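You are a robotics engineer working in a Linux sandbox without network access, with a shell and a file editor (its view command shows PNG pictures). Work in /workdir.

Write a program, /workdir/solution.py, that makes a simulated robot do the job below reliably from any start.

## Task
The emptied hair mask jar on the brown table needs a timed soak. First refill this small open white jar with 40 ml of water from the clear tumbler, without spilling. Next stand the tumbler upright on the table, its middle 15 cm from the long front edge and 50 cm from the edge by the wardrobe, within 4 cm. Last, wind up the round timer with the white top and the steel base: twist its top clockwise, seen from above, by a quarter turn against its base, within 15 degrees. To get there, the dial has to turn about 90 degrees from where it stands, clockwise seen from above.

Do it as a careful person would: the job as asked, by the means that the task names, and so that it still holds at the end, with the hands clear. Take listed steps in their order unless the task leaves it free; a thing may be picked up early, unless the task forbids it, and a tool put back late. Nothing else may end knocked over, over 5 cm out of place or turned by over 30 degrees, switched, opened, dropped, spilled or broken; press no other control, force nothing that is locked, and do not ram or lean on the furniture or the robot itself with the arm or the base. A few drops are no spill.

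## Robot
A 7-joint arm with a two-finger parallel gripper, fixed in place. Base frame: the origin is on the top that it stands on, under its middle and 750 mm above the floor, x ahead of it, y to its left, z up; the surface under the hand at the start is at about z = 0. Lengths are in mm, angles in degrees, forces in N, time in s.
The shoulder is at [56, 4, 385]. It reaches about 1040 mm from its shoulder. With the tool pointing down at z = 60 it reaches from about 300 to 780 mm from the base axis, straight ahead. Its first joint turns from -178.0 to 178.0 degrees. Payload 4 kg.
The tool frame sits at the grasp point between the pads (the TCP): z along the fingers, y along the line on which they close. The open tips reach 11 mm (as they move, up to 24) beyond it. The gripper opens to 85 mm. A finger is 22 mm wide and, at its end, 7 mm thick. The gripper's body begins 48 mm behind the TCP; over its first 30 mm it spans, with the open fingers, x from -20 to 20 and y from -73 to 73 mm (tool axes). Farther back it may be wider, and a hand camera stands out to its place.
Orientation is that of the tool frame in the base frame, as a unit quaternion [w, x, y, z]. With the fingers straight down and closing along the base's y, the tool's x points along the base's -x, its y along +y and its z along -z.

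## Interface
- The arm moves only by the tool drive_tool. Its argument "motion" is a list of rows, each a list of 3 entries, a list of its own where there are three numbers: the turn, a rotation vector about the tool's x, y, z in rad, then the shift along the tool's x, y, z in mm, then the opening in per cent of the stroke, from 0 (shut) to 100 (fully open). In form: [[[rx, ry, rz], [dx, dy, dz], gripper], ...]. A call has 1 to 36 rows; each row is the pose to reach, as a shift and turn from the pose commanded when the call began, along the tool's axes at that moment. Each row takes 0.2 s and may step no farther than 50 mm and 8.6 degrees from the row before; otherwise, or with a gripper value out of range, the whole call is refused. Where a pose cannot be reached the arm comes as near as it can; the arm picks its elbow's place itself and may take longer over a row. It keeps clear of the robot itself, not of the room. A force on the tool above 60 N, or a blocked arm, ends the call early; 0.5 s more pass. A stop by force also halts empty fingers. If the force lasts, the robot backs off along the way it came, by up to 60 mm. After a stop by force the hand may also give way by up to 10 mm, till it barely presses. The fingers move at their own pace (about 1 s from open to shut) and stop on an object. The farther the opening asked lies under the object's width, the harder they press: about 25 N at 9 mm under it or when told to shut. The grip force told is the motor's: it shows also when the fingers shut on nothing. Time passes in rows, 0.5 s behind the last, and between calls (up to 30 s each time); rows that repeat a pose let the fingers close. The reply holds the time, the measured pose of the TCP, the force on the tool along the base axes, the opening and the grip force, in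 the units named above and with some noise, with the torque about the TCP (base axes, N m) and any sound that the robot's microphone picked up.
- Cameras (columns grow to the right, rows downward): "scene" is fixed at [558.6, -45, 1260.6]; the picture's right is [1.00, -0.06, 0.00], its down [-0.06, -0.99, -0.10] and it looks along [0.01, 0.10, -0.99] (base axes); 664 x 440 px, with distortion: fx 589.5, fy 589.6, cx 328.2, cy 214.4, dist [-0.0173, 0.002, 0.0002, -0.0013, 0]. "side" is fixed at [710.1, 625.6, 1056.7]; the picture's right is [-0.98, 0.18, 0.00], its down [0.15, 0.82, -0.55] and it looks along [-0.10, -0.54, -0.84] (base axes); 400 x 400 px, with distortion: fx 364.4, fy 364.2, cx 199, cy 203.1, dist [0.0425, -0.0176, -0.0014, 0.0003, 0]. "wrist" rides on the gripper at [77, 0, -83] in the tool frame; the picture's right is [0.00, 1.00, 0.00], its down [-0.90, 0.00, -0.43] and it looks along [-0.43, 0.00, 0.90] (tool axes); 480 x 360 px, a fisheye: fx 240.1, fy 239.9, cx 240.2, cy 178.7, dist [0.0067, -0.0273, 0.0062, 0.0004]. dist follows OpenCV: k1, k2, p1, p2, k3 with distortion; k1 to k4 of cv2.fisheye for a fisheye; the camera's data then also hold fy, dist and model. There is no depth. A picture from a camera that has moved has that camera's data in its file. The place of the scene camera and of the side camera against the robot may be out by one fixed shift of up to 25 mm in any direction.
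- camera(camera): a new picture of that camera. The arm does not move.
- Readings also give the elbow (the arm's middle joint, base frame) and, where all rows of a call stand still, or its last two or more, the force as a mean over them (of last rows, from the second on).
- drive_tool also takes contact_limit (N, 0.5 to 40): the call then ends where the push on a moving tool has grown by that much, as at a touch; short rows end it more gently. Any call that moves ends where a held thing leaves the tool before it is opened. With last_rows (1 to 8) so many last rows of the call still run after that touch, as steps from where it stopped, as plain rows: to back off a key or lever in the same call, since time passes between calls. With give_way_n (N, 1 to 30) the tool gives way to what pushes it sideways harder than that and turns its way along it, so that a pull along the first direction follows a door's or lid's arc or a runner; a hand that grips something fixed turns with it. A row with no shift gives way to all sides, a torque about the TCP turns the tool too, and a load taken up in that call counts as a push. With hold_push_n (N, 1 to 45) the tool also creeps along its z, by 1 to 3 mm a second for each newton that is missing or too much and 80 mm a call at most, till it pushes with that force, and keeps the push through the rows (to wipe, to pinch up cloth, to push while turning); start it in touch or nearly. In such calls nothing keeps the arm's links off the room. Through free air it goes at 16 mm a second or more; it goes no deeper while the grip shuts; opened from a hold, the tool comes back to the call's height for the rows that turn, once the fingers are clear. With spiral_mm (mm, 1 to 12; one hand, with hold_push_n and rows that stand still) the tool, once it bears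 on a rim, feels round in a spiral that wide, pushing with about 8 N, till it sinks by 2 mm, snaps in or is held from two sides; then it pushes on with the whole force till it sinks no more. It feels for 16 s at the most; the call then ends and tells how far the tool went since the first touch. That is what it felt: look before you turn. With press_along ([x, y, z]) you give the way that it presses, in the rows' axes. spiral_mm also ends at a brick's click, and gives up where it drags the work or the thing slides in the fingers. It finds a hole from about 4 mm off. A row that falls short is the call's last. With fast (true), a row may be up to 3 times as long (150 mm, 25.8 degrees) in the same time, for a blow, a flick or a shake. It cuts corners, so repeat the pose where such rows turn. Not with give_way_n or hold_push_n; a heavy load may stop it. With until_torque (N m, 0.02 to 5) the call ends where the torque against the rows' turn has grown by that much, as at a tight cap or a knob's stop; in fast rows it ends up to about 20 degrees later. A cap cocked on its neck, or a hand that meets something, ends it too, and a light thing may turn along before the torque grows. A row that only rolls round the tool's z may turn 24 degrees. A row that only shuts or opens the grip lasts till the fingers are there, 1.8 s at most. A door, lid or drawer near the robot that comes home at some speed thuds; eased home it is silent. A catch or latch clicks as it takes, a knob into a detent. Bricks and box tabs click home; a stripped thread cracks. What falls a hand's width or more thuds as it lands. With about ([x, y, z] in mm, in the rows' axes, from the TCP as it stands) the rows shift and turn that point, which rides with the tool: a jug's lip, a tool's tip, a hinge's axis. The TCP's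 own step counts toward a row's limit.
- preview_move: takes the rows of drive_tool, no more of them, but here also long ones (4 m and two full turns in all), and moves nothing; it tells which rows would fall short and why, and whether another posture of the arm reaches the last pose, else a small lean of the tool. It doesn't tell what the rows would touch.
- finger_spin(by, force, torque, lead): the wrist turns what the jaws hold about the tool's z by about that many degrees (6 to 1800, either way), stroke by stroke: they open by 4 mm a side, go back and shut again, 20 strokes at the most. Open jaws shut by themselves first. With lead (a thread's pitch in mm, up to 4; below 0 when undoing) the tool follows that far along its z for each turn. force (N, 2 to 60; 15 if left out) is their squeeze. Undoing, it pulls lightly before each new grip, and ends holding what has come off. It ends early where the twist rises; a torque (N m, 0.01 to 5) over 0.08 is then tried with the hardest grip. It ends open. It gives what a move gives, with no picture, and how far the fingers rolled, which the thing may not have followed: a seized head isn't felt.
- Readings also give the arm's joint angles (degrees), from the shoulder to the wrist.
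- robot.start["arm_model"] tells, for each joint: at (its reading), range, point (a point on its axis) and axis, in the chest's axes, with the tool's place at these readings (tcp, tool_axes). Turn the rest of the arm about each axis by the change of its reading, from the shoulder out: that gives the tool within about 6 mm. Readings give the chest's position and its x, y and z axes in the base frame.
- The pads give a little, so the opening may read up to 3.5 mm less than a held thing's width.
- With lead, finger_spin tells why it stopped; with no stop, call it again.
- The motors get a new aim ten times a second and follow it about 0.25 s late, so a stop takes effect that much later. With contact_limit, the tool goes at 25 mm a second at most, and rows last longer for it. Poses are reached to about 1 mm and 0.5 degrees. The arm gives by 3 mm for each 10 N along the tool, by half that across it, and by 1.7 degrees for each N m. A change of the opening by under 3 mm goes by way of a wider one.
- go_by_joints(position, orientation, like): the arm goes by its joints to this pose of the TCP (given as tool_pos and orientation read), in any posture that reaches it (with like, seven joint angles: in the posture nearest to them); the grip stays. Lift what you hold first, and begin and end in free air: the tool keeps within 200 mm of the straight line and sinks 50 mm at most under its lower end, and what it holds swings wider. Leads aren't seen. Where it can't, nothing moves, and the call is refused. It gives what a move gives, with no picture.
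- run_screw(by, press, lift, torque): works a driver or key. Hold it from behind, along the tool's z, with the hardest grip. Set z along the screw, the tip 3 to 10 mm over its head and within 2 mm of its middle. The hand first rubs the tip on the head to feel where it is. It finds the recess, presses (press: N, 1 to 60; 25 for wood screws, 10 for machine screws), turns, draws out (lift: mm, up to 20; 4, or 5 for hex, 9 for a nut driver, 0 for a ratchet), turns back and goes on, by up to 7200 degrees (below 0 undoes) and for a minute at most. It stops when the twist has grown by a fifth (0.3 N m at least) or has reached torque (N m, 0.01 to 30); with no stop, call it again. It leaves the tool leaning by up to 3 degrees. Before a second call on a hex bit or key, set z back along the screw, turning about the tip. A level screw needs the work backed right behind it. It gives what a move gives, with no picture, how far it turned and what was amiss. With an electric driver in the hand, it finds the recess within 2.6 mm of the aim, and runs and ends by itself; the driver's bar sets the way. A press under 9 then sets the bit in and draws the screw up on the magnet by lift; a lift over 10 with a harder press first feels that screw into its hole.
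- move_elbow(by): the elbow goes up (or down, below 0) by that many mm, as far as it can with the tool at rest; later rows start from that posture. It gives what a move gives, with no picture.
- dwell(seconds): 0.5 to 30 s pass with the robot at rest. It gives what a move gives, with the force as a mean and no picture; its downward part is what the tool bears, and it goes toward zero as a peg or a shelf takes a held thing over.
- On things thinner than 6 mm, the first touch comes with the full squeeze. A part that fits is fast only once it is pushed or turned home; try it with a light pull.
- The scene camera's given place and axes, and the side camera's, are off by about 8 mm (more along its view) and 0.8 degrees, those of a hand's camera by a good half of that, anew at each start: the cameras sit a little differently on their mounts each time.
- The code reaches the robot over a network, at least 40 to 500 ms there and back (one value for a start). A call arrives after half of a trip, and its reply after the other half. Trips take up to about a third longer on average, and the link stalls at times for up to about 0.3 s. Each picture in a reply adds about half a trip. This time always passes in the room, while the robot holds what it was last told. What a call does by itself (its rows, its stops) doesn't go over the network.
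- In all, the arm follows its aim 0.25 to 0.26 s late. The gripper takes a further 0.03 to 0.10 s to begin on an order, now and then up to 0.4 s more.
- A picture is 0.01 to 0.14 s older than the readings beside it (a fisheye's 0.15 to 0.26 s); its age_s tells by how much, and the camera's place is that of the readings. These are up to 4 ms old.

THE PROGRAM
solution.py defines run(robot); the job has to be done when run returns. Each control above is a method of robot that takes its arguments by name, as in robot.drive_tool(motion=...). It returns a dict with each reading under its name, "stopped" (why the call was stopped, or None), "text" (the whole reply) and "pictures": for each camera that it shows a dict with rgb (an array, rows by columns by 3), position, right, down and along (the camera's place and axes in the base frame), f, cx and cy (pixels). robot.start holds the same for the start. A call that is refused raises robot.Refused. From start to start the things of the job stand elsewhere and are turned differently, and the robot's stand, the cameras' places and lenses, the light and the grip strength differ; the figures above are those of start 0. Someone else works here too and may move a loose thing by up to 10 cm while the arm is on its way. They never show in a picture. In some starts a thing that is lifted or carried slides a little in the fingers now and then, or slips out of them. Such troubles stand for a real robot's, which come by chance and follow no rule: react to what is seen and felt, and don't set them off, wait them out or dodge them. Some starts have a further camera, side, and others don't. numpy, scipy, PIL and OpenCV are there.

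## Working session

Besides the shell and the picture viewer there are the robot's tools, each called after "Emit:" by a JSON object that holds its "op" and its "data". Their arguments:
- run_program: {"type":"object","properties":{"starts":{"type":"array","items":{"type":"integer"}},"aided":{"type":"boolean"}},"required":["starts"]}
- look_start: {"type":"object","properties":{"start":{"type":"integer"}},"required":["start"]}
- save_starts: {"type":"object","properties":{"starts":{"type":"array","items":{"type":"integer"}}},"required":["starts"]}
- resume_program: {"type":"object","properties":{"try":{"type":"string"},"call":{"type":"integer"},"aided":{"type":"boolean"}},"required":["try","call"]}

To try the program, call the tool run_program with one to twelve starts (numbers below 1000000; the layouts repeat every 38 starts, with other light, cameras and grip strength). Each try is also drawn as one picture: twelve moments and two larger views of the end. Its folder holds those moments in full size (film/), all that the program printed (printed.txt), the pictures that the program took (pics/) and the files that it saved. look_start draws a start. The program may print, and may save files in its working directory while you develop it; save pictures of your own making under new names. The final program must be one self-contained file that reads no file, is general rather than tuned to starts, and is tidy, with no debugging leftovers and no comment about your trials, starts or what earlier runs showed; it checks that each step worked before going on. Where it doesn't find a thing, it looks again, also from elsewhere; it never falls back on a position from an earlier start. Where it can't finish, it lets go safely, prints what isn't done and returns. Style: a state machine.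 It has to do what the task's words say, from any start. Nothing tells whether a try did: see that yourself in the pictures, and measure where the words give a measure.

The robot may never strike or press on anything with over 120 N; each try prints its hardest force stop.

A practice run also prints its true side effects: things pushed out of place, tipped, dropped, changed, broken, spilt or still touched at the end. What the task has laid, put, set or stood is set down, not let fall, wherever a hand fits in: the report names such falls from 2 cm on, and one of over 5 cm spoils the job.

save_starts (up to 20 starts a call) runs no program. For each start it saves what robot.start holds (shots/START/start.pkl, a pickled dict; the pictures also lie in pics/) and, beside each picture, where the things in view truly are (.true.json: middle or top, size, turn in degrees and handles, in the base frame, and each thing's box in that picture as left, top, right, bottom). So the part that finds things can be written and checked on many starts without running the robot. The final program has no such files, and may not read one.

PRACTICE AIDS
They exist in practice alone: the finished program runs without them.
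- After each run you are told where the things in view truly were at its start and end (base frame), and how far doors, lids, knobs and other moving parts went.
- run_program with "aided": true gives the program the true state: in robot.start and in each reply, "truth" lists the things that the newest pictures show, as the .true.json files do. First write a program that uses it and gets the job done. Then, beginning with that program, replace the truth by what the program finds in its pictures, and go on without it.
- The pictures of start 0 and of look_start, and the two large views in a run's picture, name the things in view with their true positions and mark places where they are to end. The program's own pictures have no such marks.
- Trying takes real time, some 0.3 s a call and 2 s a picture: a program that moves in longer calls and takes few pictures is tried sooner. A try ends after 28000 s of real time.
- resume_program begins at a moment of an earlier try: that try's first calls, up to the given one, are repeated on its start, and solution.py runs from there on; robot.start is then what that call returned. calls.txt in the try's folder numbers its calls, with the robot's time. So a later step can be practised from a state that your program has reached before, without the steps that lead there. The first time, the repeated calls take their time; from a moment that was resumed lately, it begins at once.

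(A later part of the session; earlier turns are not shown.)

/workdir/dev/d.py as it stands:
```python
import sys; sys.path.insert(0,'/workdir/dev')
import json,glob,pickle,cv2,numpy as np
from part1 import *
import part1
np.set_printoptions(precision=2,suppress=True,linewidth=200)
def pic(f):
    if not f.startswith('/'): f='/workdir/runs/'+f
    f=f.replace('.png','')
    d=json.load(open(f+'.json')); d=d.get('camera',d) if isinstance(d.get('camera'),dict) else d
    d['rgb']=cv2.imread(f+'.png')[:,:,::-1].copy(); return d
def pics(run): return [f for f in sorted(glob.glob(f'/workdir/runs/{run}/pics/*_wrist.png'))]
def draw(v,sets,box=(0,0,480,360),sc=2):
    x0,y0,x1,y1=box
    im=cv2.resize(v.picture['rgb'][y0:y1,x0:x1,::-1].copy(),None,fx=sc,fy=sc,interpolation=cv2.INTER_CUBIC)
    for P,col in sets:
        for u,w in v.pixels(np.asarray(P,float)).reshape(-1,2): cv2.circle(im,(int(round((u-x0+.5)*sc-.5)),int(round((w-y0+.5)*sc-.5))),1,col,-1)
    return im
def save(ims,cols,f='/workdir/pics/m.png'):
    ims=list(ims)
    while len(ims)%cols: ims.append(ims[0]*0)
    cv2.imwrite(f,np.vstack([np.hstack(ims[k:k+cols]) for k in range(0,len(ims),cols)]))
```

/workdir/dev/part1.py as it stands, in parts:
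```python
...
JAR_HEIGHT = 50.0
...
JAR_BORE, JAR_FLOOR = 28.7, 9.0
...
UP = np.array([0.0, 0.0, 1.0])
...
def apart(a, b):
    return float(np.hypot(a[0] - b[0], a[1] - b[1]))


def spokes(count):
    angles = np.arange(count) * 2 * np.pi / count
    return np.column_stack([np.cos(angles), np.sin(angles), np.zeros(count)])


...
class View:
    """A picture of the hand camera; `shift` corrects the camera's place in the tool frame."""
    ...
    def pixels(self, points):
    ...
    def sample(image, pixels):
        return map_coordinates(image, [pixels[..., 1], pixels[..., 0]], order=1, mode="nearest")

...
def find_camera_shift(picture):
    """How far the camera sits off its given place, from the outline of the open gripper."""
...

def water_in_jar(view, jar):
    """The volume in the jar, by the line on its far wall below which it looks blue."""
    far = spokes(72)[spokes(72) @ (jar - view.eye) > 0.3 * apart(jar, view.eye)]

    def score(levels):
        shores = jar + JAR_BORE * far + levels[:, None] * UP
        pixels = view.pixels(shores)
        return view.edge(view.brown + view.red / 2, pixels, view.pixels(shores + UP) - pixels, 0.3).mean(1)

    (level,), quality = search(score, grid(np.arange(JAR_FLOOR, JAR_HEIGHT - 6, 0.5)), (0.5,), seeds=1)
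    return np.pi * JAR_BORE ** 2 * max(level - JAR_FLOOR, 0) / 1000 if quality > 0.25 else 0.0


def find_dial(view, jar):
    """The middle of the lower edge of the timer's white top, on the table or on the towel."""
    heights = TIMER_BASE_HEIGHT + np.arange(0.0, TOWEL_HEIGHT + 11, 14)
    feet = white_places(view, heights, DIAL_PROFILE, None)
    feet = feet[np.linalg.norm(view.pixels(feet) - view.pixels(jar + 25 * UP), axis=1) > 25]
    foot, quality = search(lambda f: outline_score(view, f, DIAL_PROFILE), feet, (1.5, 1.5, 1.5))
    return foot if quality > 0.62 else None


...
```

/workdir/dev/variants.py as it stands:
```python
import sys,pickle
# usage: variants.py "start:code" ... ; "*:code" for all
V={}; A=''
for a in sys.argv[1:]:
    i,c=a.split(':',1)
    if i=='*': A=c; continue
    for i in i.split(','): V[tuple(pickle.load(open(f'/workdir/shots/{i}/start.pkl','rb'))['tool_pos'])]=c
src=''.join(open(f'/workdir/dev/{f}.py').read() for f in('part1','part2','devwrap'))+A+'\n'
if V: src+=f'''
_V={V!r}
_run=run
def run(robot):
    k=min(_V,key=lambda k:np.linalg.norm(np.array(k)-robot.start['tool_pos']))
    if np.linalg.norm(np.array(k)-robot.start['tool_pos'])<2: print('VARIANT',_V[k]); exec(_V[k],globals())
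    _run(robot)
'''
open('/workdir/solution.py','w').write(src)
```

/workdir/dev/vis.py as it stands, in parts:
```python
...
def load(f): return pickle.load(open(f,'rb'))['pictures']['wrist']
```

```bash
cd /workdir/dev; cat > a.py <<'E'
from d import *
for run,n,jar in(('006_start1','035',(573.5,-35.8)),('006_start3','033',(539.6,92.8)),('006_start4','034',(560.4,52.4)),('006_start3','065',(539.2,92.3)),('005_start0','094',(581.6,51))):
    P=pics(run); sh=find_camera_shift(pic(P[0])); v=View(pic(f'{run}/pics/{n}_wrist'),sh); jar=np.array([*jar,0])
    far = spokes(72)[spokes(72) @ (jar - v.eye) > 0.6 * apart(jar, v.eye)]
    z=np.arange(4,50,2.); px=v.pixels(jar+28.7*far+z[:,None,None]*UP)
    print(run,n)
    for im in(v.ruddy,v.green-v.blue,v.green): print('  ',np.round(100*(v.sample(im,px).mean(1)-v.sample(im,px).mean(1)[-3])).astype(int))
print(z)
E
python a.py
```

```text
006_start1 035
   [1 0 0 0 0 0 0 0 0 0 0 0 0 0 0 0 0 0 0 0 0 0 0]
   [1 1 0 0 0 0 0 0 0 0 0 0 0 0 0 0 0 0 0 0 0 0 0]
   [-102  -90  -71  -58  -52  -47  -42  -38  -33  -30  -26  -23  -20  -17  -15  -13  -11   -9   -7   -4    0    2    4]
006_start3 033
   [-1 -1 -1  0  0  0  0  0  0  0  0  0  0  0  0  0  0  0  0  0  0  0  0]
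   [-1 -1  0  1  1  1  1  1  1  1  1  0  0  0  0  0  0  0  0  0  0  0  0]
   [-14 -19 -26 -30 -30 -28 -25 -22 -19 -17 -15 -13 -11 -10  -9  -8  -8  -7  -6  -3   0   4   8]
006_start4 034
   [-2 -2 -2 -1 -1 -1 -1  0  0  0  0  0  0  0  0  0  0  0  0  0  0  0  0]
   [-3 -3 -3 -2 -1 -1  0  0  0  0  0  0  0  0  0  0  0  0  0  0  0  0  0]
   [ -7  -8 -13 -20 -26 -27 -24 -21 -18 -16 -13 -11  -9  -8  -7  -5  -5  -4  -3  -2   0   3   5]
006_start3 065
   [-5 -5 -6 -6 -6 -6 -6 -7 -7 -7 -8 -8 -7 -7 -5 -4 -3 -1 -1  0  0  0  0]
   [-2 -2 -2 -2 -2 -2 -2 -2 -2 -2 -2 -2 -2 -2 -1 -1 -1  0  0  0  0  0  0]
   [-33 -34 -35 -37 -39 -40 -40 -40 -39 -38 -36 -34 -31 -27 -22 -17 -11  -7  -4  -1   0   1   2]
005_start0 094
   [-6 -6 -7 -7 -7 -7 -7 -6 -4 -3 -2 -1  0  0  0  0  0  0  0  0  0  0  0]
   [-4 -4 -4 -4 -4 -3 -3 -2 -1 -1  0  0  0  0  0  0  0  0  0  0  0  0  0]
   [-41 -43 -45 -47 -49 -50 -49 -47 -42 -36 -31 -27 -23 -20 -17 -14 -11  -8  -5  -2   0   1   2]
[ 4.  6.  8. 10. 12. 14. 16. 18. 20. 22. 24. 26. 28. 30. 32. 34. 36. 38. 40. 42. 44. 46. 48.]
```

```bash
cd /workdir/dev; python - <<'E'
s=open('part1.py').read()
a=s.index('def water_in_jar'); b=s.index('def find_dial')
s=s[:a]+'''def water_in_jar(view, jar):
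    """The volume in the jar, by the line on its far wall below which it looks blue-green."""
    far = spokes(120)[spokes(120) @ (jar - view.eye) > 0.5 * apart(jar, view.eye)]
    heights = np.arange(JAR_HEIGHT - 3, JAR_FLOOR - 3, -0.1)
    wall = view.pixels(jar + JAR_BORE * far + heights[:, None, None] * UP)
    tint = gaussian_filter1d(view.sample(view.ruddy, wall).mean(1), 5)
    dry, wet = np.median(tint[:50]), tint.min()
    if dry - wet < 0.035:
        return 0.0
    level = heights[np.argmax(tint < (dry + wet) / 2)]
    return float(np.pi * JAR_BORE ** 2 * max(level - JAR_FLOOR, 0) / 1000)


'''+s[b:]
open('part1.py','w').write(s)
E
python variants.py "*:WEIGH=2" "1,2,3,4:LIP_PAST_MIDDLE=3" "5,6,7,8:LIP_PAST_MIDDLE=7" "9,10,11,12:POUR_ROWS=3;POUR_HEAD=8"
```

```text
(no output)
```

Emit:
{"op": "run_program", "data": {"starts": [1,2,3,4,5,6,7,8,9,10,11,12], "aided": true}}

```text
start 1: the program ran to its end; ended at 274 s after 85 calls; force stops 0; side effects: none; picture: runs/007_start1/film.png
truly, at the start (base frame, mm): tumbler middle [462.0, 23.0, 46.0], turned -71.0 degrees; hair mask jar middle [573.0, -35.0, 25.0], turned 94.0 degrees; table front strip top [510.0, -22.0, 0.0], turned 0.0 degrees; dial middle [770.0, -10.0, 103.0], turned to 0.0 degrees (shut 0.0, open 355.0); charging plug middle [405.0, 174.0, 3.0], turned -129.0 degrees; phone middle [297.0, 246.0, 5.0], turned -129.0 degrees; charging cable middle [523.0, 351.0, 12.0]; folded notice middle [206.0, 173.0, 15.0], its own corners [[242.0, 90.0, 0.0], [258.0, 110.0, 57.0], [134.0, 211.0, 57.0], [117.0, 191.0, 0.0]], 53% lying open; card wallet flap middle [480.0, 497.0, 119.0], turned to -0.0 degrees (shut 0.0, open 170.0); card wallet middle [480.0, 497.0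, 112.0], turned 54.0 degrees; radio tuning knob middle [455.0, 431.0, 27.0], turned to 0.0 degrees (shut 0.0, open 270.0); trinket box lid middle [436.0, 543.0, 154.0], turned to -0.0 degrees (shut 0.0, open 105.0); radio volume knob middle [474.0, 457.0, 27.0], turned to 0.0 degrees (shut 0.0, open 270.0); sticker booklet cover middle [457.0, 529.0, 108.0], turned to -0.0 degrees (shut 0.0, open 180.0); sticker booklet middle [457.0, 529.0, 106.0], turned 54.0 degrees; trinket box middle [436.0, 543.0, 127.0], turned 54.0 degrees
truly, at the end (base frame, mm): tumbler middle [383.0, 3.0, 46.0], turned -90.0 degrees; hair mask jar middle [573.0, -35.0, 25.0], turned 94.0 degrees; table front strip top [510.0, -22.0, 0.0], turned 0.0 degrees; dial middle [772.0, -9.0, 103.0], turned to 87.9 degrees (shut 0.0, open 355.0); kitchen timer middle [772.0, -9.0, 72.0], turned -4.0 degrees; folded hand towel middle [770.0, -10.0, 27.0], turned 0.0 degrees
truly, parts that move: dial turns from 0 (shut) to 355 (open) degrees: 0 at the start, 0 to 89.6 on the way, 87.9 at the end; card wallet flap turns from 0 (shut) to 170 (open) degrees: -0 at the start, -0 to -0 on the way, -0 at the end; radio tuning knob turns from 0 (shut) to 270 (open) degrees: 0 at the start, 0 to 0 on the way, 0 at the end; trinket box lid turns from 0 (shut) to 105 (open) degrees: -0 at the start, -0 to -0 on the way, -0 at the end; radio volume knob turns from 0 (shut) to 270 (open) degrees: 0 at the start, 0 to 0 on the way, 0 at the end; sticker booklet cover turns from 0 (shut) to 180 (open) degrees: -0 at the start, -0 to -0 on the way, -0 at the end; orange hair clip jaw turns from 0 (shut) to 26 (open) degrees: -0 at the start, -0 to -0 on the way, -0 at the end; pin box lid turns from 0 (shut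) to 115 (open) degrees: -0 at the start, -0 to -0 on the way, -0 at the end

start 2: the program ran to its end; ended at 306 s after 91 calls; force stops 0; side effects: none; picture: runs/007_start2/film.png
truly, at the start (base frame, mm): tumbler middle [470.0, 70.0, 46.0], turned 0.0 degrees; hair mask jar middle [522.0, -20.0, 25.0], turned -4.0 degrees; table front strip top [510.0, -22.0, 0.0], turned 0.0 degrees; dial middle [770.0, -10.0, 103.0], turned to 0.0 degrees (shut 0.0, open 355.0)
truly, at the end (base frame, mm): tumbler middle [387.0, 3.0, 46.0], turned -18.0 degrees; hair mask jar middle [522.0, -20.0, 25.0], turned -4.0 degrees; table front strip top [510.0, -22.0, 0.0], turned 0.0 degrees; dial middle [771.0, -7.0, 103.0], turned to 95.4 degrees (shut 0.0, open 355.0); kitchen timer middle [771.0, -7.0, 72.0], turned 3.0 degrees; folded hand towel middle [770.0, -10.0, 27.0], turned 0.0 degrees
truly, parts that move: dial turns from 0 (shut) to 355 (open) degrees: 0 at the start, 0 to 97.5 on the way, 95.4 at the end; trinket box lid turns from 0 (shut) to 105 (open) degrees: -0 at the start, -0 to -0 on the way, -0 at the end; card wallet flap turns from 0 (shut) to 170 (open) degrees: -0 at the start, -0 to -0 on the way, -0 at the end; sticker booklet cover turns from 0 (shut) to 180 (open) degrees: -0 at the start, -0 to -0 on the way, -0 at the end; radio tuning knob turns from 0 (shut) to 270 (open) degrees: 0 at the start, 0 to 0 on the way, 0 at the end; radio volume knob turns from 0 (shut) to 270 (open) degrees: 0 at the start, 0 to 0 on the way, 0 at the end; orange hair clip jaw turns from 0 (shut) to 26 (open) degrees: -0 at the start, -0 to -0 on the way, -0 at the end; right arm of the glasses turns from 0 (shut) to 78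 (open) degrees: -0 at the start, -0 to -0 on the way, -0 at the end

start 3: the program ran to its end; ended at 288 s after 95 calls; force stops 0; side effects: none; picture: runs/007_start3/film.png
truly, at the start (base frame, mm): tumbler middle [556.0, -37.0, 46.0], turned 127.0 degrees; hair mask jar middle [537.0, 92.0, 25.0], turned 156.0 degrees; table front strip top [510.0, 28.0, 0.0], turned 0.0 degrees; dial middle [770.0, 40.0, 103.0], turned to 0.0 degrees (shut 0.0, open 355.0); kitchen timer middle [770.0, 40.0, 72.0], turned 0.0 degrees
truly, at the end (base frame, mm): tumbler middle [385.0, 62.0, 46.0], turned 179.0 degrees; hair mask jar middle [537.0, 94.0, 25.0], turned 156.0 degrees; table front strip top [510.0, 28.0, 0.0], turned 0.0 degrees; dial middle [771.0, 40.0, 103.0], turned to 91.9 degrees (shut 0.0, open 355.0); kitchen timer middle [771.0, 40.0, 72.0], turned -1.0 degrees; folded hand towel middle [770.0, 40.0, 27.0], turned 0.0 degrees
truly, parts that move: dial turns from 0 (shut) to 355 (open) degrees: 0 at the start, 0 to 94 on the way, 91.9 at the end; trinket box lid turns from 0 (shut) to 105 (open) degrees: -0 at the start, -0 to -0 on the way, -0 at the end; card wallet flap turns from 0 (shut) to 170 (open) degrees: -0 at the start, -0 to -0 on the way, -0 at the end; sticker booklet cover turns from 0 (shut) to 180 (open) degrees: -0 at the start, -0 to -0 on the way, -0 at the end; radio tuning knob turns from 0 (shut) to 270 (open) degrees: 0 at the start, 0 to 0 on the way, 0 at the end; radio volume knob turns from 0 (shut) to 270 (open) degrees: 0 at the start, 0 to 0 on the way, 0 at the end; orange hair clip jaw turns from 0 (shut) to 26 (open) degrees: -0 at the start, -0 to -0 on the way, -0 at the end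; pin box lid turns from 0 (shut) to 115 (open) degrees: -0 at the start, -0 to -0 on the way, -0 at the end

start 4: the program ran to its end; ended at 282 s after 83 calls; force stops 0; side effects: none; picture: runs/007_start4/film.png
truly, at the start (base frame, mm): tumbler middle [510.0, -53.0, 46.0], turned -173.0 degrees; hair mask jar middle [559.0, 52.0, 25.0], turned 93.0 degrees; table front strip top [510.0, -22.0, 0.0], turned 0.0 degrees; dial middle [770.0, -10.0, 103.0], turned to 0.0 degrees (shut 0.0, open 355.0)
truly, at the end (base frame, mm): tumbler middle [377.0, 5.0, 46.0], turned -144.0 degrees; hair mask jar middle [559.0, 52.0, 25.0], turned 93.0 degrees; table front strip top [510.0, -22.0, 0.0], turned 0.0 degrees; dial middle [772.0, -10.0, 103.0], turned to 90.1 degrees (shut 0.0, open 355.0); kitchen timer middle [772.0, -10.0, 72.0], turned -2.0 degrees; folded hand towel middle [770.0, -10.0, 27.0], turned 0.0 degrees
truly, parts that move: dial turns from 0 (shut) to 355 (open) degrees: 0 at the start, 0 to 92 on the way, 90.1 at the end; trinket box lid turns from 0 (shut) to 105 (open) degrees: -0 at the start, -0 to -0 on the way, -0 at the end; card wallet flap turns from 0 (shut) to 170 (open) degrees: -0 at the start, -0 to -0 on the way, -0 at the end; sticker booklet cover turns from 0 (shut) to 180 (open) degrees: -0 at the start, -0 to -0 on the way, -0 at the end; radio tuning knob turns from 0 (shut) to 270 (open) degrees: 0 at the start, 0 to 0 on the way, 0 at the end; radio volume knob turns from 0 (shut) to 270 (open) degrees: 0 at the start, 0 to 0 on the way, 0 at the end; orange hair clip jaw turns from 0 (shut) to 26 (open) degrees: -0 at the start, -0 to -0 on the way, -0 at the end; pin box lid turns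 from 0 (shut) to 115 (open) degrees: -0 at the start, -0 to -0 on the way, -0 at the end

start 5: the program ran to its end; ended at 306 s after 85 calls; force stops 0; side effects: none; picture: runs/007_start5/film.png
truly, at the start (base frame, mm): tumbler middle [467.0, 32.0, 46.0], turned -24.0 degrees; hair mask jar middle [529.0, -82.0, 25.0], turned 154.0 degrees; table front strip top [510.0, -22.0, 0.0], turned 0.0 degrees; dial middle [770.0, -10.0, 103.0], turned to 0.0 degrees (shut 0.0, open 355.0); kitchen timer middle [770.0, -10.0, 72.0], turned 0.0 degrees
truly, at the end (base frame, mm): tumbler middle [385.0, -1.0, 46.0], turned -43.0 degrees; hair mask jar middle [529.0, -82.0, 25.0], turned 154.0 degrees; table front strip top [510.0, -22.0, 0.0], turned 0.0 degrees; dial middle [772.0, -10.0, 103.0], turned to 90.4 degrees (shut 0.0, open 355.0); kitchen timer middle [772.0, -10.0, 72.0], turned -1.0 degrees; folded hand towel middle [770.0, -10.0, 27.0], turned 0.0 degrees
truly, parts that move: dial turns from 0 (shut) to 355 (open) degrees: 0 at the start, 0 to 92.5 on the way, 90.4 at the end; trinket box lid turns from 0 (shut) to 105 (open) degrees: -0 at the start, -0 to -0 on the way, -0 at the end; card wallet flap turns from 0 (shut) to 170 (open) degrees: -0 at the start, -0 to -0 on the way, -0 at the end; sticker booklet cover turns from 0 (shut) to 180 (open) degrees: -0 at the start, -0 to -0 on the way, -0 at the end; radio tuning knob turns from 0 (shut) to 270 (open) degrees: 0 at the start, 0 to 0 on the way, 0 at the end; radio volume knob turns from 0 (shut) to 270 (open) degrees: 0 at the start, 0 to 0 on the way, 0 at the end; orange hair clip jaw turns from 0 (shut) to 26 (open) degrees: -0 at the start, -0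 to -0 on the way, -0 at the end; pin box lid turns from 0 (shut) to 115 (open) degrees: -0 at the start, -0 to -0 on the way, -0 at the end

start 6: the program ran to its end; ended at 283 s after 91 calls; force stops 0; side effects: none; picture: runs/007_start6/film.png
truly, at the start (base frame, mm): tumbler middle [457.0, 18.0, 46.0], turned 175.0 degrees; hair mask jar middle [561.0, -32.0, 25.0], turned -143.0 degrees; table front strip top [510.0, -22.0, 0.0], turned 0.0 degrees; dial middle [770.0, -10.0, 103.0], turned to 0.0 degrees (shut 0.0, open 355.0)
truly, at the end (base frame, mm): tumbler middle [386.0, -4.0, 46.0], turned 173.0 degrees; hair mask jar middle [561.0, -32.0, 25.0], turned -143.0 degrees; table front strip top [510.0, -22.0, 0.0], turned 0.0 degrees; dial middle [771.0, -8.0, 103.0], turned to 92.2 degrees (shut 0.0, open 355.0); kitchen timer middle [771.0, -8.0, 72.0], turned 0.0 degrees; folded hand towel middle [770.0, -10.0, 27.0], turned 0.0 degrees
truly, parts that move: dial turns from 0 (shut) to 355 (open) degrees: 0 at the start, 0 to 93.8 on the way, 92.2 at the end; trinket box lid turns from 0 (shut) to 105 (open) degrees: -0 at the start, -0 to -0 on the way, -0 at the end; card wallet flap turns from 0 (shut) to 170 (open) degrees: -0 at the start, -0 to -0 on the way, -0 at the end; sticker booklet cover turns from 0 (shut) to 180 (open) degrees: -0 at the start, -0 to -0 on the way, -0 at the end; radio tuning knob turns from 0 (shut) to 270 (open) degrees: 0 at the start, 0 to 0 on the way, 0 at the end; radio volume knob turns from 0 (shut) to 270 (open) degrees: 0 at the start, 0 to 0 on the way, 0 at the end; orange hair clip jaw turns from 0 (shut) to 26 (open) degrees: -0 at the start, -0 to -0 on the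 way, -0 at the end; pin box lid turns from 0 (shut) to 115 (open) degrees: -0 at the start, -0 to -0 on the way, -0 at the end

start 7: the program ran to its end; ended at 287 s after 89 calls; force stops 0; side effects: none; picture: runs/007_start7/film.png
truly, at the start (base frame, mm): tumbler middle [510.0, -68.0, 46.0], turned 54.0 degrees; hair mask jar middle [483.0, 54.0, 25.0], turned 121.0 degrees; table front strip top [460.0, -22.0, 0.0], turned 0.0 degrees; dial middle [720.0, -10.0, 103.0], turned to 0.0 degrees (shut 0.0, open 355.0); card wallet flap middle [430.0, 497.0, 119.0], turned to -0.0 degrees (shut 0.0, open 170.0); card wallet middle [430.0, 497.0, 112.0], turned 54.0 degrees; trinket box lid middle [386.0, 543.0, 154.0], turned to -0.0 degrees (shut 0.0, open 105.0); trinket box middle [386.0, 543.0, 127.0], turned 54.0 degrees; sticker booklet cover middle [407.0, 529.0, 108.0], turned to -0.0 degrees (shut 0.0, open 180.0); sticker booklet middle [407.0, 529.0, 106.0], turned 54.0 degrees; radio tuning knob middle [405.0, 431.0, 27.0], turned to 0.0 degrees (shut 0.0, open 270.0); charging cable middle [473.0, 351.0, 12.0]; radio volume knob middle [424.0, 457.0, 27.0], turned to 0.0 degrees (shut 0.0, open 270.0); hand towel middle [408.0, 560.0, 89.0], its own corners [[510.0, 594.0, 85.0], [401.0, 455.0, 81.0], [420.0, 447.0, 93.0], [522.0, 568.0, 65.0]], 20% lying open; radio middle [400.0, 533.0, 37.0], turned 55.0 degrees; charging plug middle [355.0, 174.0, 3.0], turned -129.0 degrees
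truly, at the end (base frame, mm): tumbler middle [336.0, 4.0, 46.0], turned 94.0 degrees; hair mask jar middle [483.0, 54.0, 25.0], turned 121.0 degrees; table front strip top [460.0, -22.0, 0.0], turned 0.0 degrees; dial middle [720.0, -10.0, 103.0], turned to 91.6 degrees (shut 0.0, open 355.0); kitchen timer middle [720.0, -10.0, 72.0], turned -1.0 degrees; folded hand towel middle [720.0, -10.0, 27.0], turned 0.0 degrees
truly, parts that move: dial turns from 0 (shut) to 355 (open) degrees: 0 at the start, 0 to 93.5 on the way, 91.6 at the end; card wallet flap turns from 0 (shut) to 170 (open) degrees: -0 at the start, -0 to -0 on the way, -0 at the end; trinket box lid turns from 0 (shut) to 105 (open) degrees: -0 at the start, -0 to -0 on the way, -0 at the end; sticker booklet cover turns from 0 (shut) to 180 (open) degrees: -0 at the start, -0 to -0 on the way, -0 at the end; radio tuning knob turns from 0 (shut) to 270 (open) degrees: 0 at the start, 0 to 0 on the way, 0 at the end; radio volume knob turns from 0 (shut) to 270 (open) degrees: 0 at the start, 0 to 0 on the way, 0 at the end; orange hair clip jaw turns from 0 (shut) to 26 (open) degrees: -0 at the start, -0 to -0 on the way, -0 at the end; pin box lid turns from 0 (shut) to 115 (open) degrees: -0 at the start, -0 to -0 on the way, -0 at the end

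start 8: the program ran to its end; ended at 279 s after 85 calls; force stops 0; side effects: none; picture: runs/007_start8/film.png
truly, at the start (base frame, mm): tumbler middle [474.0, 18.0, 46.0], turned 161.0 degrees; hair mask jar middle [490.0, -94.0, 25.0], turned 83.0 degrees; table front strip top [510.0, -22.0, 0.0], turned 0.0 degrees; dial middle [770.0, -10.0, 103.0], turned to 0.0 degrees (shut 0.0, open 355.0)
truly, at the end (base frame, mm): tumbler middle [393.0, 0.0, 46.0], turned 146.0 degrees; hair mask jar middle [490.0, -94.0, 25.0], turned 83.0 degrees; table front strip top [510.0, -22.0, 0.0], turned 0.0 degrees; dial middle [771.0, -9.0, 103.0], turned to 89.4 degrees (shut 0.0, open 355.0); kitchen timer middle [771.0, -9.0, 72.0], turned -3.0 degrees; folded hand towel middle [770.0, -10.0, 27.0], turned 0.0 degrees
truly, parts that move: dial turns from 0 (shut) to 355 (open) degrees: 0 at the start, 0 to 91 on the way, 89.4 at the end; trinket box lid turns from 0 (shut) to 105 (open) degrees: -0 at the start, -0 to -0 on the way, -0 at the end; card wallet flap turns from 0 (shut) to 170 (open) degrees: -0 at the start, -0 to -0 on the way, -0 at the end; sticker booklet cover turns from 0 (shut) to 180 (open) degrees: -0 at the start, -0 to -0 on the way, -0 at the end; radio tuning knob turns from 0 (shut) to 270 (open) degrees: 0 at the start, 0 to 0 on the way, 0 at the end; radio volume knob turns from 0 (shut) to 270 (open) degrees: 0 at the start, 0 to 0 on the way, 0 at the end; orange hair clip jaw turns from 0 (shut) to 26 (open) degrees: -0 at the start, -0 to -0 on the way, -0 at the end; right arm of the glasses turns from 0 (shut) to 78 (open) degrees: -0 at the start, -0 to -0 on the way, -0 at the end

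start 9: the program ran to its end; ended at 258 s after 83 calls; force stops 0; side effects: none; picture: runs/007_start9/film.png
truly, at the start (base frame, mm): tumbler middle [496.0, -3.0, 46.0], turned 59.0 degrees; hair mask jar middle [504.0, 104.0, 25.0], turned 3.0 degrees; table front strip top [510.0, 28.0, 0.0], turned 0.0 degrees; dial middle [770.0, 40.0, 103.0], turned to 0.0 degrees (shut 0.0, open 355.0); kitchen timer middle [770.0, 40.0, 72.0], turned 0.0 degrees; charging plug middle [405.0, 224.0, 3.0], turned -129.0 degrees; folded hand towel middle [770.0, 40.0, 27.0], turned 0.0 degrees; dressing comb middle [728.0, 270.0, 3.0], turned 71.0 degrees; orange hair clip jaw middle [687.0, 339.0, 8.0], turned to -0.0 degrees (shut 0.0, open 26.0); orange hair clip middle [685.0, 338.0, 1.0], turned 29.0 degrees
truly, at the end (base frame, mm): tumbler middle [397.0, 47.0, 46.0], turned 83.0 degrees; hair mask jar middle [504.0, 104.0, 25.0], turned 3.0 degrees; table front strip top [510.0, 28.0, 0.0], turned 0.0 degrees; dial middle [770.0, 41.0, 103.0], turned to 89.9 degrees (shut 0.0, open 355.0); kitchen timer middle [770.0, 41.0, 72.0], turned -2.0 degrees; folded hand towel middle [770.0, 40.0, 27.0], turned 0.0 degrees
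truly, parts that move: dial turns from 0 (shut) to 355 (open) degrees: 0 at the start, 0 to 91.6 on the way, 89.9 at the end; orange hair clip jaw turns from 0 (shut) to 26 (open) degrees: -0 at the start, -0 to -0 on the way, -0 at the end; trinket box lid turns from 0 (shut) to 105 (open) degrees: -0 at the start, -0 to -0 on the way, -0 at the end; card wallet flap turns from 0 (shut) to 170 (open) degrees: -0 at the start, -0 to -0 on the way, -0 at the end; sticker booklet cover turns from 0 (shut) to 180 (open) degrees: -0 at the start, -0 to -0 on the way, -0 at the end; radio tuning knob turns from 0 (shut) to 270 (open) degrees: 0 at the start, 0 to 0 on the way, 0 at the end; radio volume knob turns from 0 (shut) to 270 (open) degrees: 0 at the start, 0 to 0 on the way, 0 at the end; pin box lid turns from 0 (shut) to 115 (open) degrees: -0 at the start, -0 to -0 on the way, -0 at the end

start 10: the program ran to its end; ended at 291 s after 85 calls; force stops 0; side effects: none; picture: runs/007_start10/film.png
truly, at the start (base frame, mm): tumbler middle [461.0, 59.0, 46.0], turned -37.0 degrees; hair mask jar middle [507.0, -72.0, 25.0], turned 7.0 degrees; table front strip top [510.0, -22.0, 0.0], turned 0.0 degrees; dial middle [770.0, -10.0, 103.0], turned to 0.0 degrees (shut 0.0, open 355.0); kitchen timer middle [770.0, -10.0, 72.0], turned 0.0 degrees; folded hand towel middle [770.0, -10.0, 27.0], turned 0.0 degrees
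truly, at the end (base frame, mm): tumbler middle [377.0, 4.0, 46.0], turned -62.0 degrees; hair mask jar middle [507.0, -72.0, 25.0], turned 7.0 degrees; table front strip top [510.0, -22.0, 0.0], turned 0.0 degrees; dial middle [770.0, -9.0, 103.0], turned to 92.0 degrees (shut 0.0, open 355.0); kitchen timer middle [770.0, -9.0, 72.0], turned 0.0 degrees; folded hand towel middle [770.0, -10.0, 27.0], turned 0.0 degrees
truly, parts that move: dial turns from 0 (shut) to 355 (open) degrees: 0 at the start, 0 to 93.8 on the way, 92 at the end; trinket box lid turns from 0 (shut) to 105 (open) degrees: -0 at the start, -0 to -0 on the way, -0 at the end; card wallet flap turns from 0 (shut) to 170 (open) degrees: -0 at the start, -0 to -0 on the way, -0 at the end; sticker booklet cover turns from 0 (shut) to 180 (open) degrees: -0 at the start, -0 to -0 on the way, -0 at the end; radio tuning knob turns from 0 (shut) to 270 (open) degrees: 0 at the start, 0 to 0 on the way, 0 at the end; radio volume knob turns from 0 (shut) to 270 (open) degrees: 0 at the start, 0 to 0 on the way, 0 at the end; orange hair clip jaw turns from 0 (shut) to 26 (open) degrees: -0 at the start, -0 to -0 on the way, -0 at the end; pin box lid turns from 0 (shut) to 115 (open) degrees: -0 at the start, -0 to -0 on the way, -0 at the end

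start 11: the program ran to its end; ended at 274 s after 83 calls; force stops 0; side effects: none; picture: runs/007_start11/film.png
truly, at the start (base frame, mm): tumbler middle [456.0, 87.0, 46.0], turned -93.0 degrees; hair mask jar middle [585.0, 56.0, 25.0], turned 121.0 degrees; table front strip top [510.0, 28.0, 0.0], turned 0.0 degrees; dial middle [770.0, 40.0, 103.0], turned to 0.0 degrees (shut 0.0, open 355.0); kitchen timer middle [770.0, 40.0, 72.0], turned 0.0 degrees; folded hand towel middle [770.0, 40.0, 27.0], turned 0.0 degrees
truly, at the end (base frame, mm): tumbler middle [382.0, 54.0, 46.0], turned -85.0 degrees; hair mask jar middle [585.0, 56.0, 25.0], turned 121.0 degrees; table front strip top [510.0, 28.0, 0.0], turned 0.0 degrees; dial middle [771.0, 40.0, 103.0], turned to 92.1 degrees (shut 0.0, open 355.0); kitchen timer middle [771.0, 40.0, 72.0], turned 0.0 degrees; folded hand towel middle [770.0, 40.0, 27.0], turned 0.0 degrees
truly, parts that move: dial turns from 0 (shut) to 355 (open) degrees: 0 at the start, 0 to 93.9 on the way, 92.1 at the end; trinket box lid turns from 0 (shut) to 105 (open) degrees: -0 at the start, -0 to -0 on the way, -0 at the end; card wallet flap turns from 0 (shut) to 170 (open) degrees: -0 at the start, -0 to -0 on the way, -0 at the end; sticker booklet cover turns from 0 (shut) to 180 (open) degrees: -0 at the start, -0 to -0 on the way, -0 at the end; radio tuning knob turns from 0 (shut) to 270 (open) degrees: 0 at the start, 0 to 0 on the way, 0 at the end; radio volume knob turns from 0 (shut) to 270 (open) degrees: 0 at the start, 0 to 0 on the way, 0 at the end; orange hair clip jaw turns from 0 (shut) to 26 (open) degrees: -0 at the start, -0 to -0 on the way, -0 at the end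; pin box lid turns from 0 (shut) to 115 (open) degrees: -0 at the start, -0 to -0 on the way, -0 at the end

start 12: the program ran to its end; ended at 321 s after 89 calls; force stops 0; side effects: none; picture: runs/007_start12/film.png
truly, at the start (base frame, mm): tumbler middle [584.0, -65.0, 46.0], turned -1.0 degrees; hair mask jar middle [490.0, 31.0, 25.0], turned -17.0 degrees; table front strip top [510.0, -22.0, 0.0], turned 0.0 degrees; dial middle [770.0, -10.0, 103.0], turned to 0.0 degrees (shut 0.0, open 355.0); kitchen timer middle [770.0, -10.0, 72.0], turned 0.0 degrees; folded hand towel middle [770.0, -10.0, 27.0], turned 0.0 degrees
truly, at the end (base frame, mm): tumbler middle [384.0, 3.0, 46.0], turned 39.0 degrees; hair mask jar middle [490.0, 31.0, 25.0], turned -17.0 degrees; table front strip top [510.0, -22.0, 0.0], turned 0.0 degrees; dial middle [771.0, -10.0, 103.0], turned to 90.9 degrees (shut 0.0, open 355.0); kitchen timer middle [771.0, -10.0, 72.0], turned -1.0 degrees; folded hand towel middle [770.0, -10.0, 27.0], turned 0.0 degrees
truly, parts that move: dial turns from 0 (shut) to 355 (open) degrees: 0 at the start, 0 to 93.1 on the way, 90.9 at the end; trinket box lid turns from 0 (shut) to 105 (open) degrees: -0 at the start, -0 to -0 on the way, -0 at the end; card wallet flap turns from 0 (shut) to 170 (open) degrees: -0 at the start, -0 to -0 on the way, -0 at the end; sticker booklet cover turns from 0 (shut) to 180 (open) degrees: -0 at the start, -0 to -0 on the way, -0 at the end; radio tuning knob turns from 0 (shut) to 270 (open) degrees: 0 at the start, 0 to 0 on the way, 0 at the end; radio volume knob turns from 0 (shut) to 270 (open) degrees: 0 at the start, 0 to 0 on the way, 0 at the end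; orange hair clip jaw turns from 0 (shut) to 26 (open) degrees: -0 at the start, -0 to -0 on the way, -0 at the end; pin box lid turns from 0 (shut) to 115 (open) degrees: -0 at the start, -0 to -0 on the way, -0 at the end
```

```bash
cd /workdir; cat > dev/sm.py <<'E'
import sys,re,glob,numpy as np
for d in sorted(glob.glob(f'/workdir/runs/{sys.argv[1]}_start*'),key=lambda d:int(d.split('start')[-1])):
    t=open(d+'/printed.txt').read(); L=t.split('\n')
    W=[np.mean(eval(x)) for x in re.findall(r'WEIGHT (.*)',t)]
    print(d.split('/')[-1],'V0',[x[:4] for x in re.findall(r'WATER (\S+)',t)],'jar',re.findall(r'jar holds (\S+)',t),[x[:4] for x in re.findall(r'PUDDLE jar (\S+)',t)],*(['W',round(W[0],2),round((W[0]-W[-1])/.00981,1)] if W else []),re.findall(r'wound by (.*)',t),re.findall(r'side (\S+)\n',t))
    for l in L:
        if re.match(r'MISS|[a-z_]+: |Not done|Traceback',l) or ('!!' in l and 'set_down' not in l and 'wind_timer/drive' not in l): print('     ',l[:230])
E
python dev/sm.py 007
```

```text
007_start1 V0 ['90.9', '43.0'] jar ['0.0', '26.4', '37.3'] ['39.8'] W 3.41 44.9 ['86 degrees. 93.84549487849415 93.0 (271.0, 264.0)'] ['-1']
      MISS find_jar None [573. -35.   0.]
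      MISS find_jar None [573. -35.   0.]
      MISS find_jar None [573. -35.   0.]
      MISS find_jar None [573. -35.   0.]
007_start2 V0 ['90.8', '43.6'] jar ['0.0', '34.2', '25.4', '48.9'] ['53.0'] W 3.43 49.4 ['94 degrees. 93.95429944368124 94.0 (271.0, 271.0)'] ['-1']
      MISS find_dial None [770. -10.  91.]
      MISS find_jar None [522. -20.   0.]
      MISS find_jar None [522. -20.   0.]
      MISS find_jar None [522. -20.   0.]
      MISS find_jar None [522. -20.   0.]
007_start3 V0 ['95.0', '54.9'] jar ['0.0', '8.0', '23.8', '27.2', '38.3'] ['40.8'] W 3.44 54.0 ['92 degrees. 94.10372935405124 93.0 (270.0, 269.0)'] ['1']
007_start4 V0 ['81.6', '40.3'] jar ['0.0', '28.5', '40.6'] ['43.7'] W 3.4 50.5 ['90 degrees. 93.95512316519482 94.0 (270.0, 266.0)'] ['1']
007_start5 V0 ['94.0', '49.4'] jar ['0.0', '25.9', '38.3'] ['39.3'] W 3.42 40.3 ['89 degrees. 93.80171351919674 92.0 (271.0, 268.0)'] ['-1']
      MISS find_jar None [529. -82.   0.]
      MISS find_jar None [529. -82.   0.]
      MISS find_jar None [529. -82.   0.]
      MISS find_jar None [529. -82.   0.]
007_start6 V0 ['94.4', '81.0'] jar ['0.0', '26.4', '32.3', '38.3'] ['42.6'] W 3.43 40.3 ['92 degrees. 94.31409564673316 95.0 (271.0, 268.0)'] ['-1']
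      MISS find_jar None [561. -32.   0.]
      MISS find_jar None [561. -32.   0.]
      MISS find_jar None [561. -32.   0.]
      MISS find_jar None [561. -32.   0.]
      MISS find_jar None [561. -32.   0.]
007_start7 V0 ['89.7', '55.3'] jar ['0.0', '21.0', '26.1', '36.7'] ['42.1'] W 3.42 46.4 ['91 degrees. 93.90811103188858 94.0 (271.0, 268.0)'] ['1']
007_start8 V0 ['90.5', '39.1'] jar ['0.0', '22.5', '36.5'] ['38.5'] W 3.44 53.5 ['90 degrees. 93.80242099614685 94.0 (271.0, 267.0)'] ['-1']
      MISS find_jar None [490. -94.   0.]
      MISS find_jar None [490. -94.   0.]
      MISS find_jar None [490. -94.   0.]
      MISS find_jar None [490. -94.   0.]
007_start9 V0 ['89.0', '36.0'] jar ['0.0', '18.9', '38.8'] ['42.6'] W 3.46 54.0 ['88 degrees. 93.80222941866074 93.0 (272.0, 267.0)'] ['1']
007_start10 V0 ['93.9', '51.8'] jar ['0.0', '29.5', '40.6'] ['46.5'] W 3.42 42.3 ['91 degrees. 93.84866179192787 94.0 (271.0, 268.0)'] ['-1']
      MISS find_jar None [507. -72.   0.]
      MISS find_jar None [507. -72.   0.]
      MISS find_jar None [507. -72.   0.]
      MISS find_jar None [507. -72.   0.]
007_start11 V0 ['92.6', '45.3'] jar ['0.0', '21.0', '36.7'] ['40.6'] W 3.42 48.9 ['92 degrees. 94.21018499593839 94.0 (270.0, 268.0)'] ['1']
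007_start12 V0 ['89.5', '64.5'] jar ['0.0', '23.8', '29.8', '36.5'] ['41.6'] W 3.4 44.9 ['90 degrees. 93.8484660345387 92.0 (270.0, 268.0)'] ['1']
```

```bash
cd /workdir/dev; cat >> d.py <<'E'
def data(pat):
    for d in sorted(glob.glob(f'/workdir/runs/{pat}'),key=lambda d:(d.split('/')[-1][:3],int(d.split('start')[-1]))):
        try: M=pickle.load(open(d+'/meta.pkl','rb'))
        except FileNotFoundError: continue
        P=pics(d.split('/')[-1])[1:]; sh=M[-1]['shift']
        for i,(m,f) in enumerate(zip(M,P)):
            m['run']=d.split('/')[-1]; m['f']=f; m['i']=i+1; m['shift']=sh; m['state']='puddle' if 'puddle' in m['ch'] else m['ch'][0]
            T=m['truth']; m['T']={k[:3]:np.array(v['centre']) for k,v in T.items()}
            yield m
def view(m): return View(pic(m['f']),m['shift'])
def crop(v,P,sets=(),r=60,sc=3,text=''):
    u,w=v.pixels(np.asarray(P,float)).astype(int); w=np.clip(w,r,360-r); u=np.clip(u,r,480-r)
    im=draw(v,sets,(u-r,w-r,u+r,w+r),sc); cv2.putText(im,text,(3,14),0,.5,(0,255,255),1); return im
E
cat > a.py <<'E'
from d import *
ims=[]
for m in data('007*'):
    if m['state']=='puddle':
        v=view(m); j=m['T']['hai']*[1,1,0]; d=(v.eye-j)*[1,1,0]; ims.append(crop(v,j+25*d/np.linalg.norm(d),r=90,sc=2,text=m['run']))
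save(ims,4)
E
python a.py
```

```text
(no output)
```

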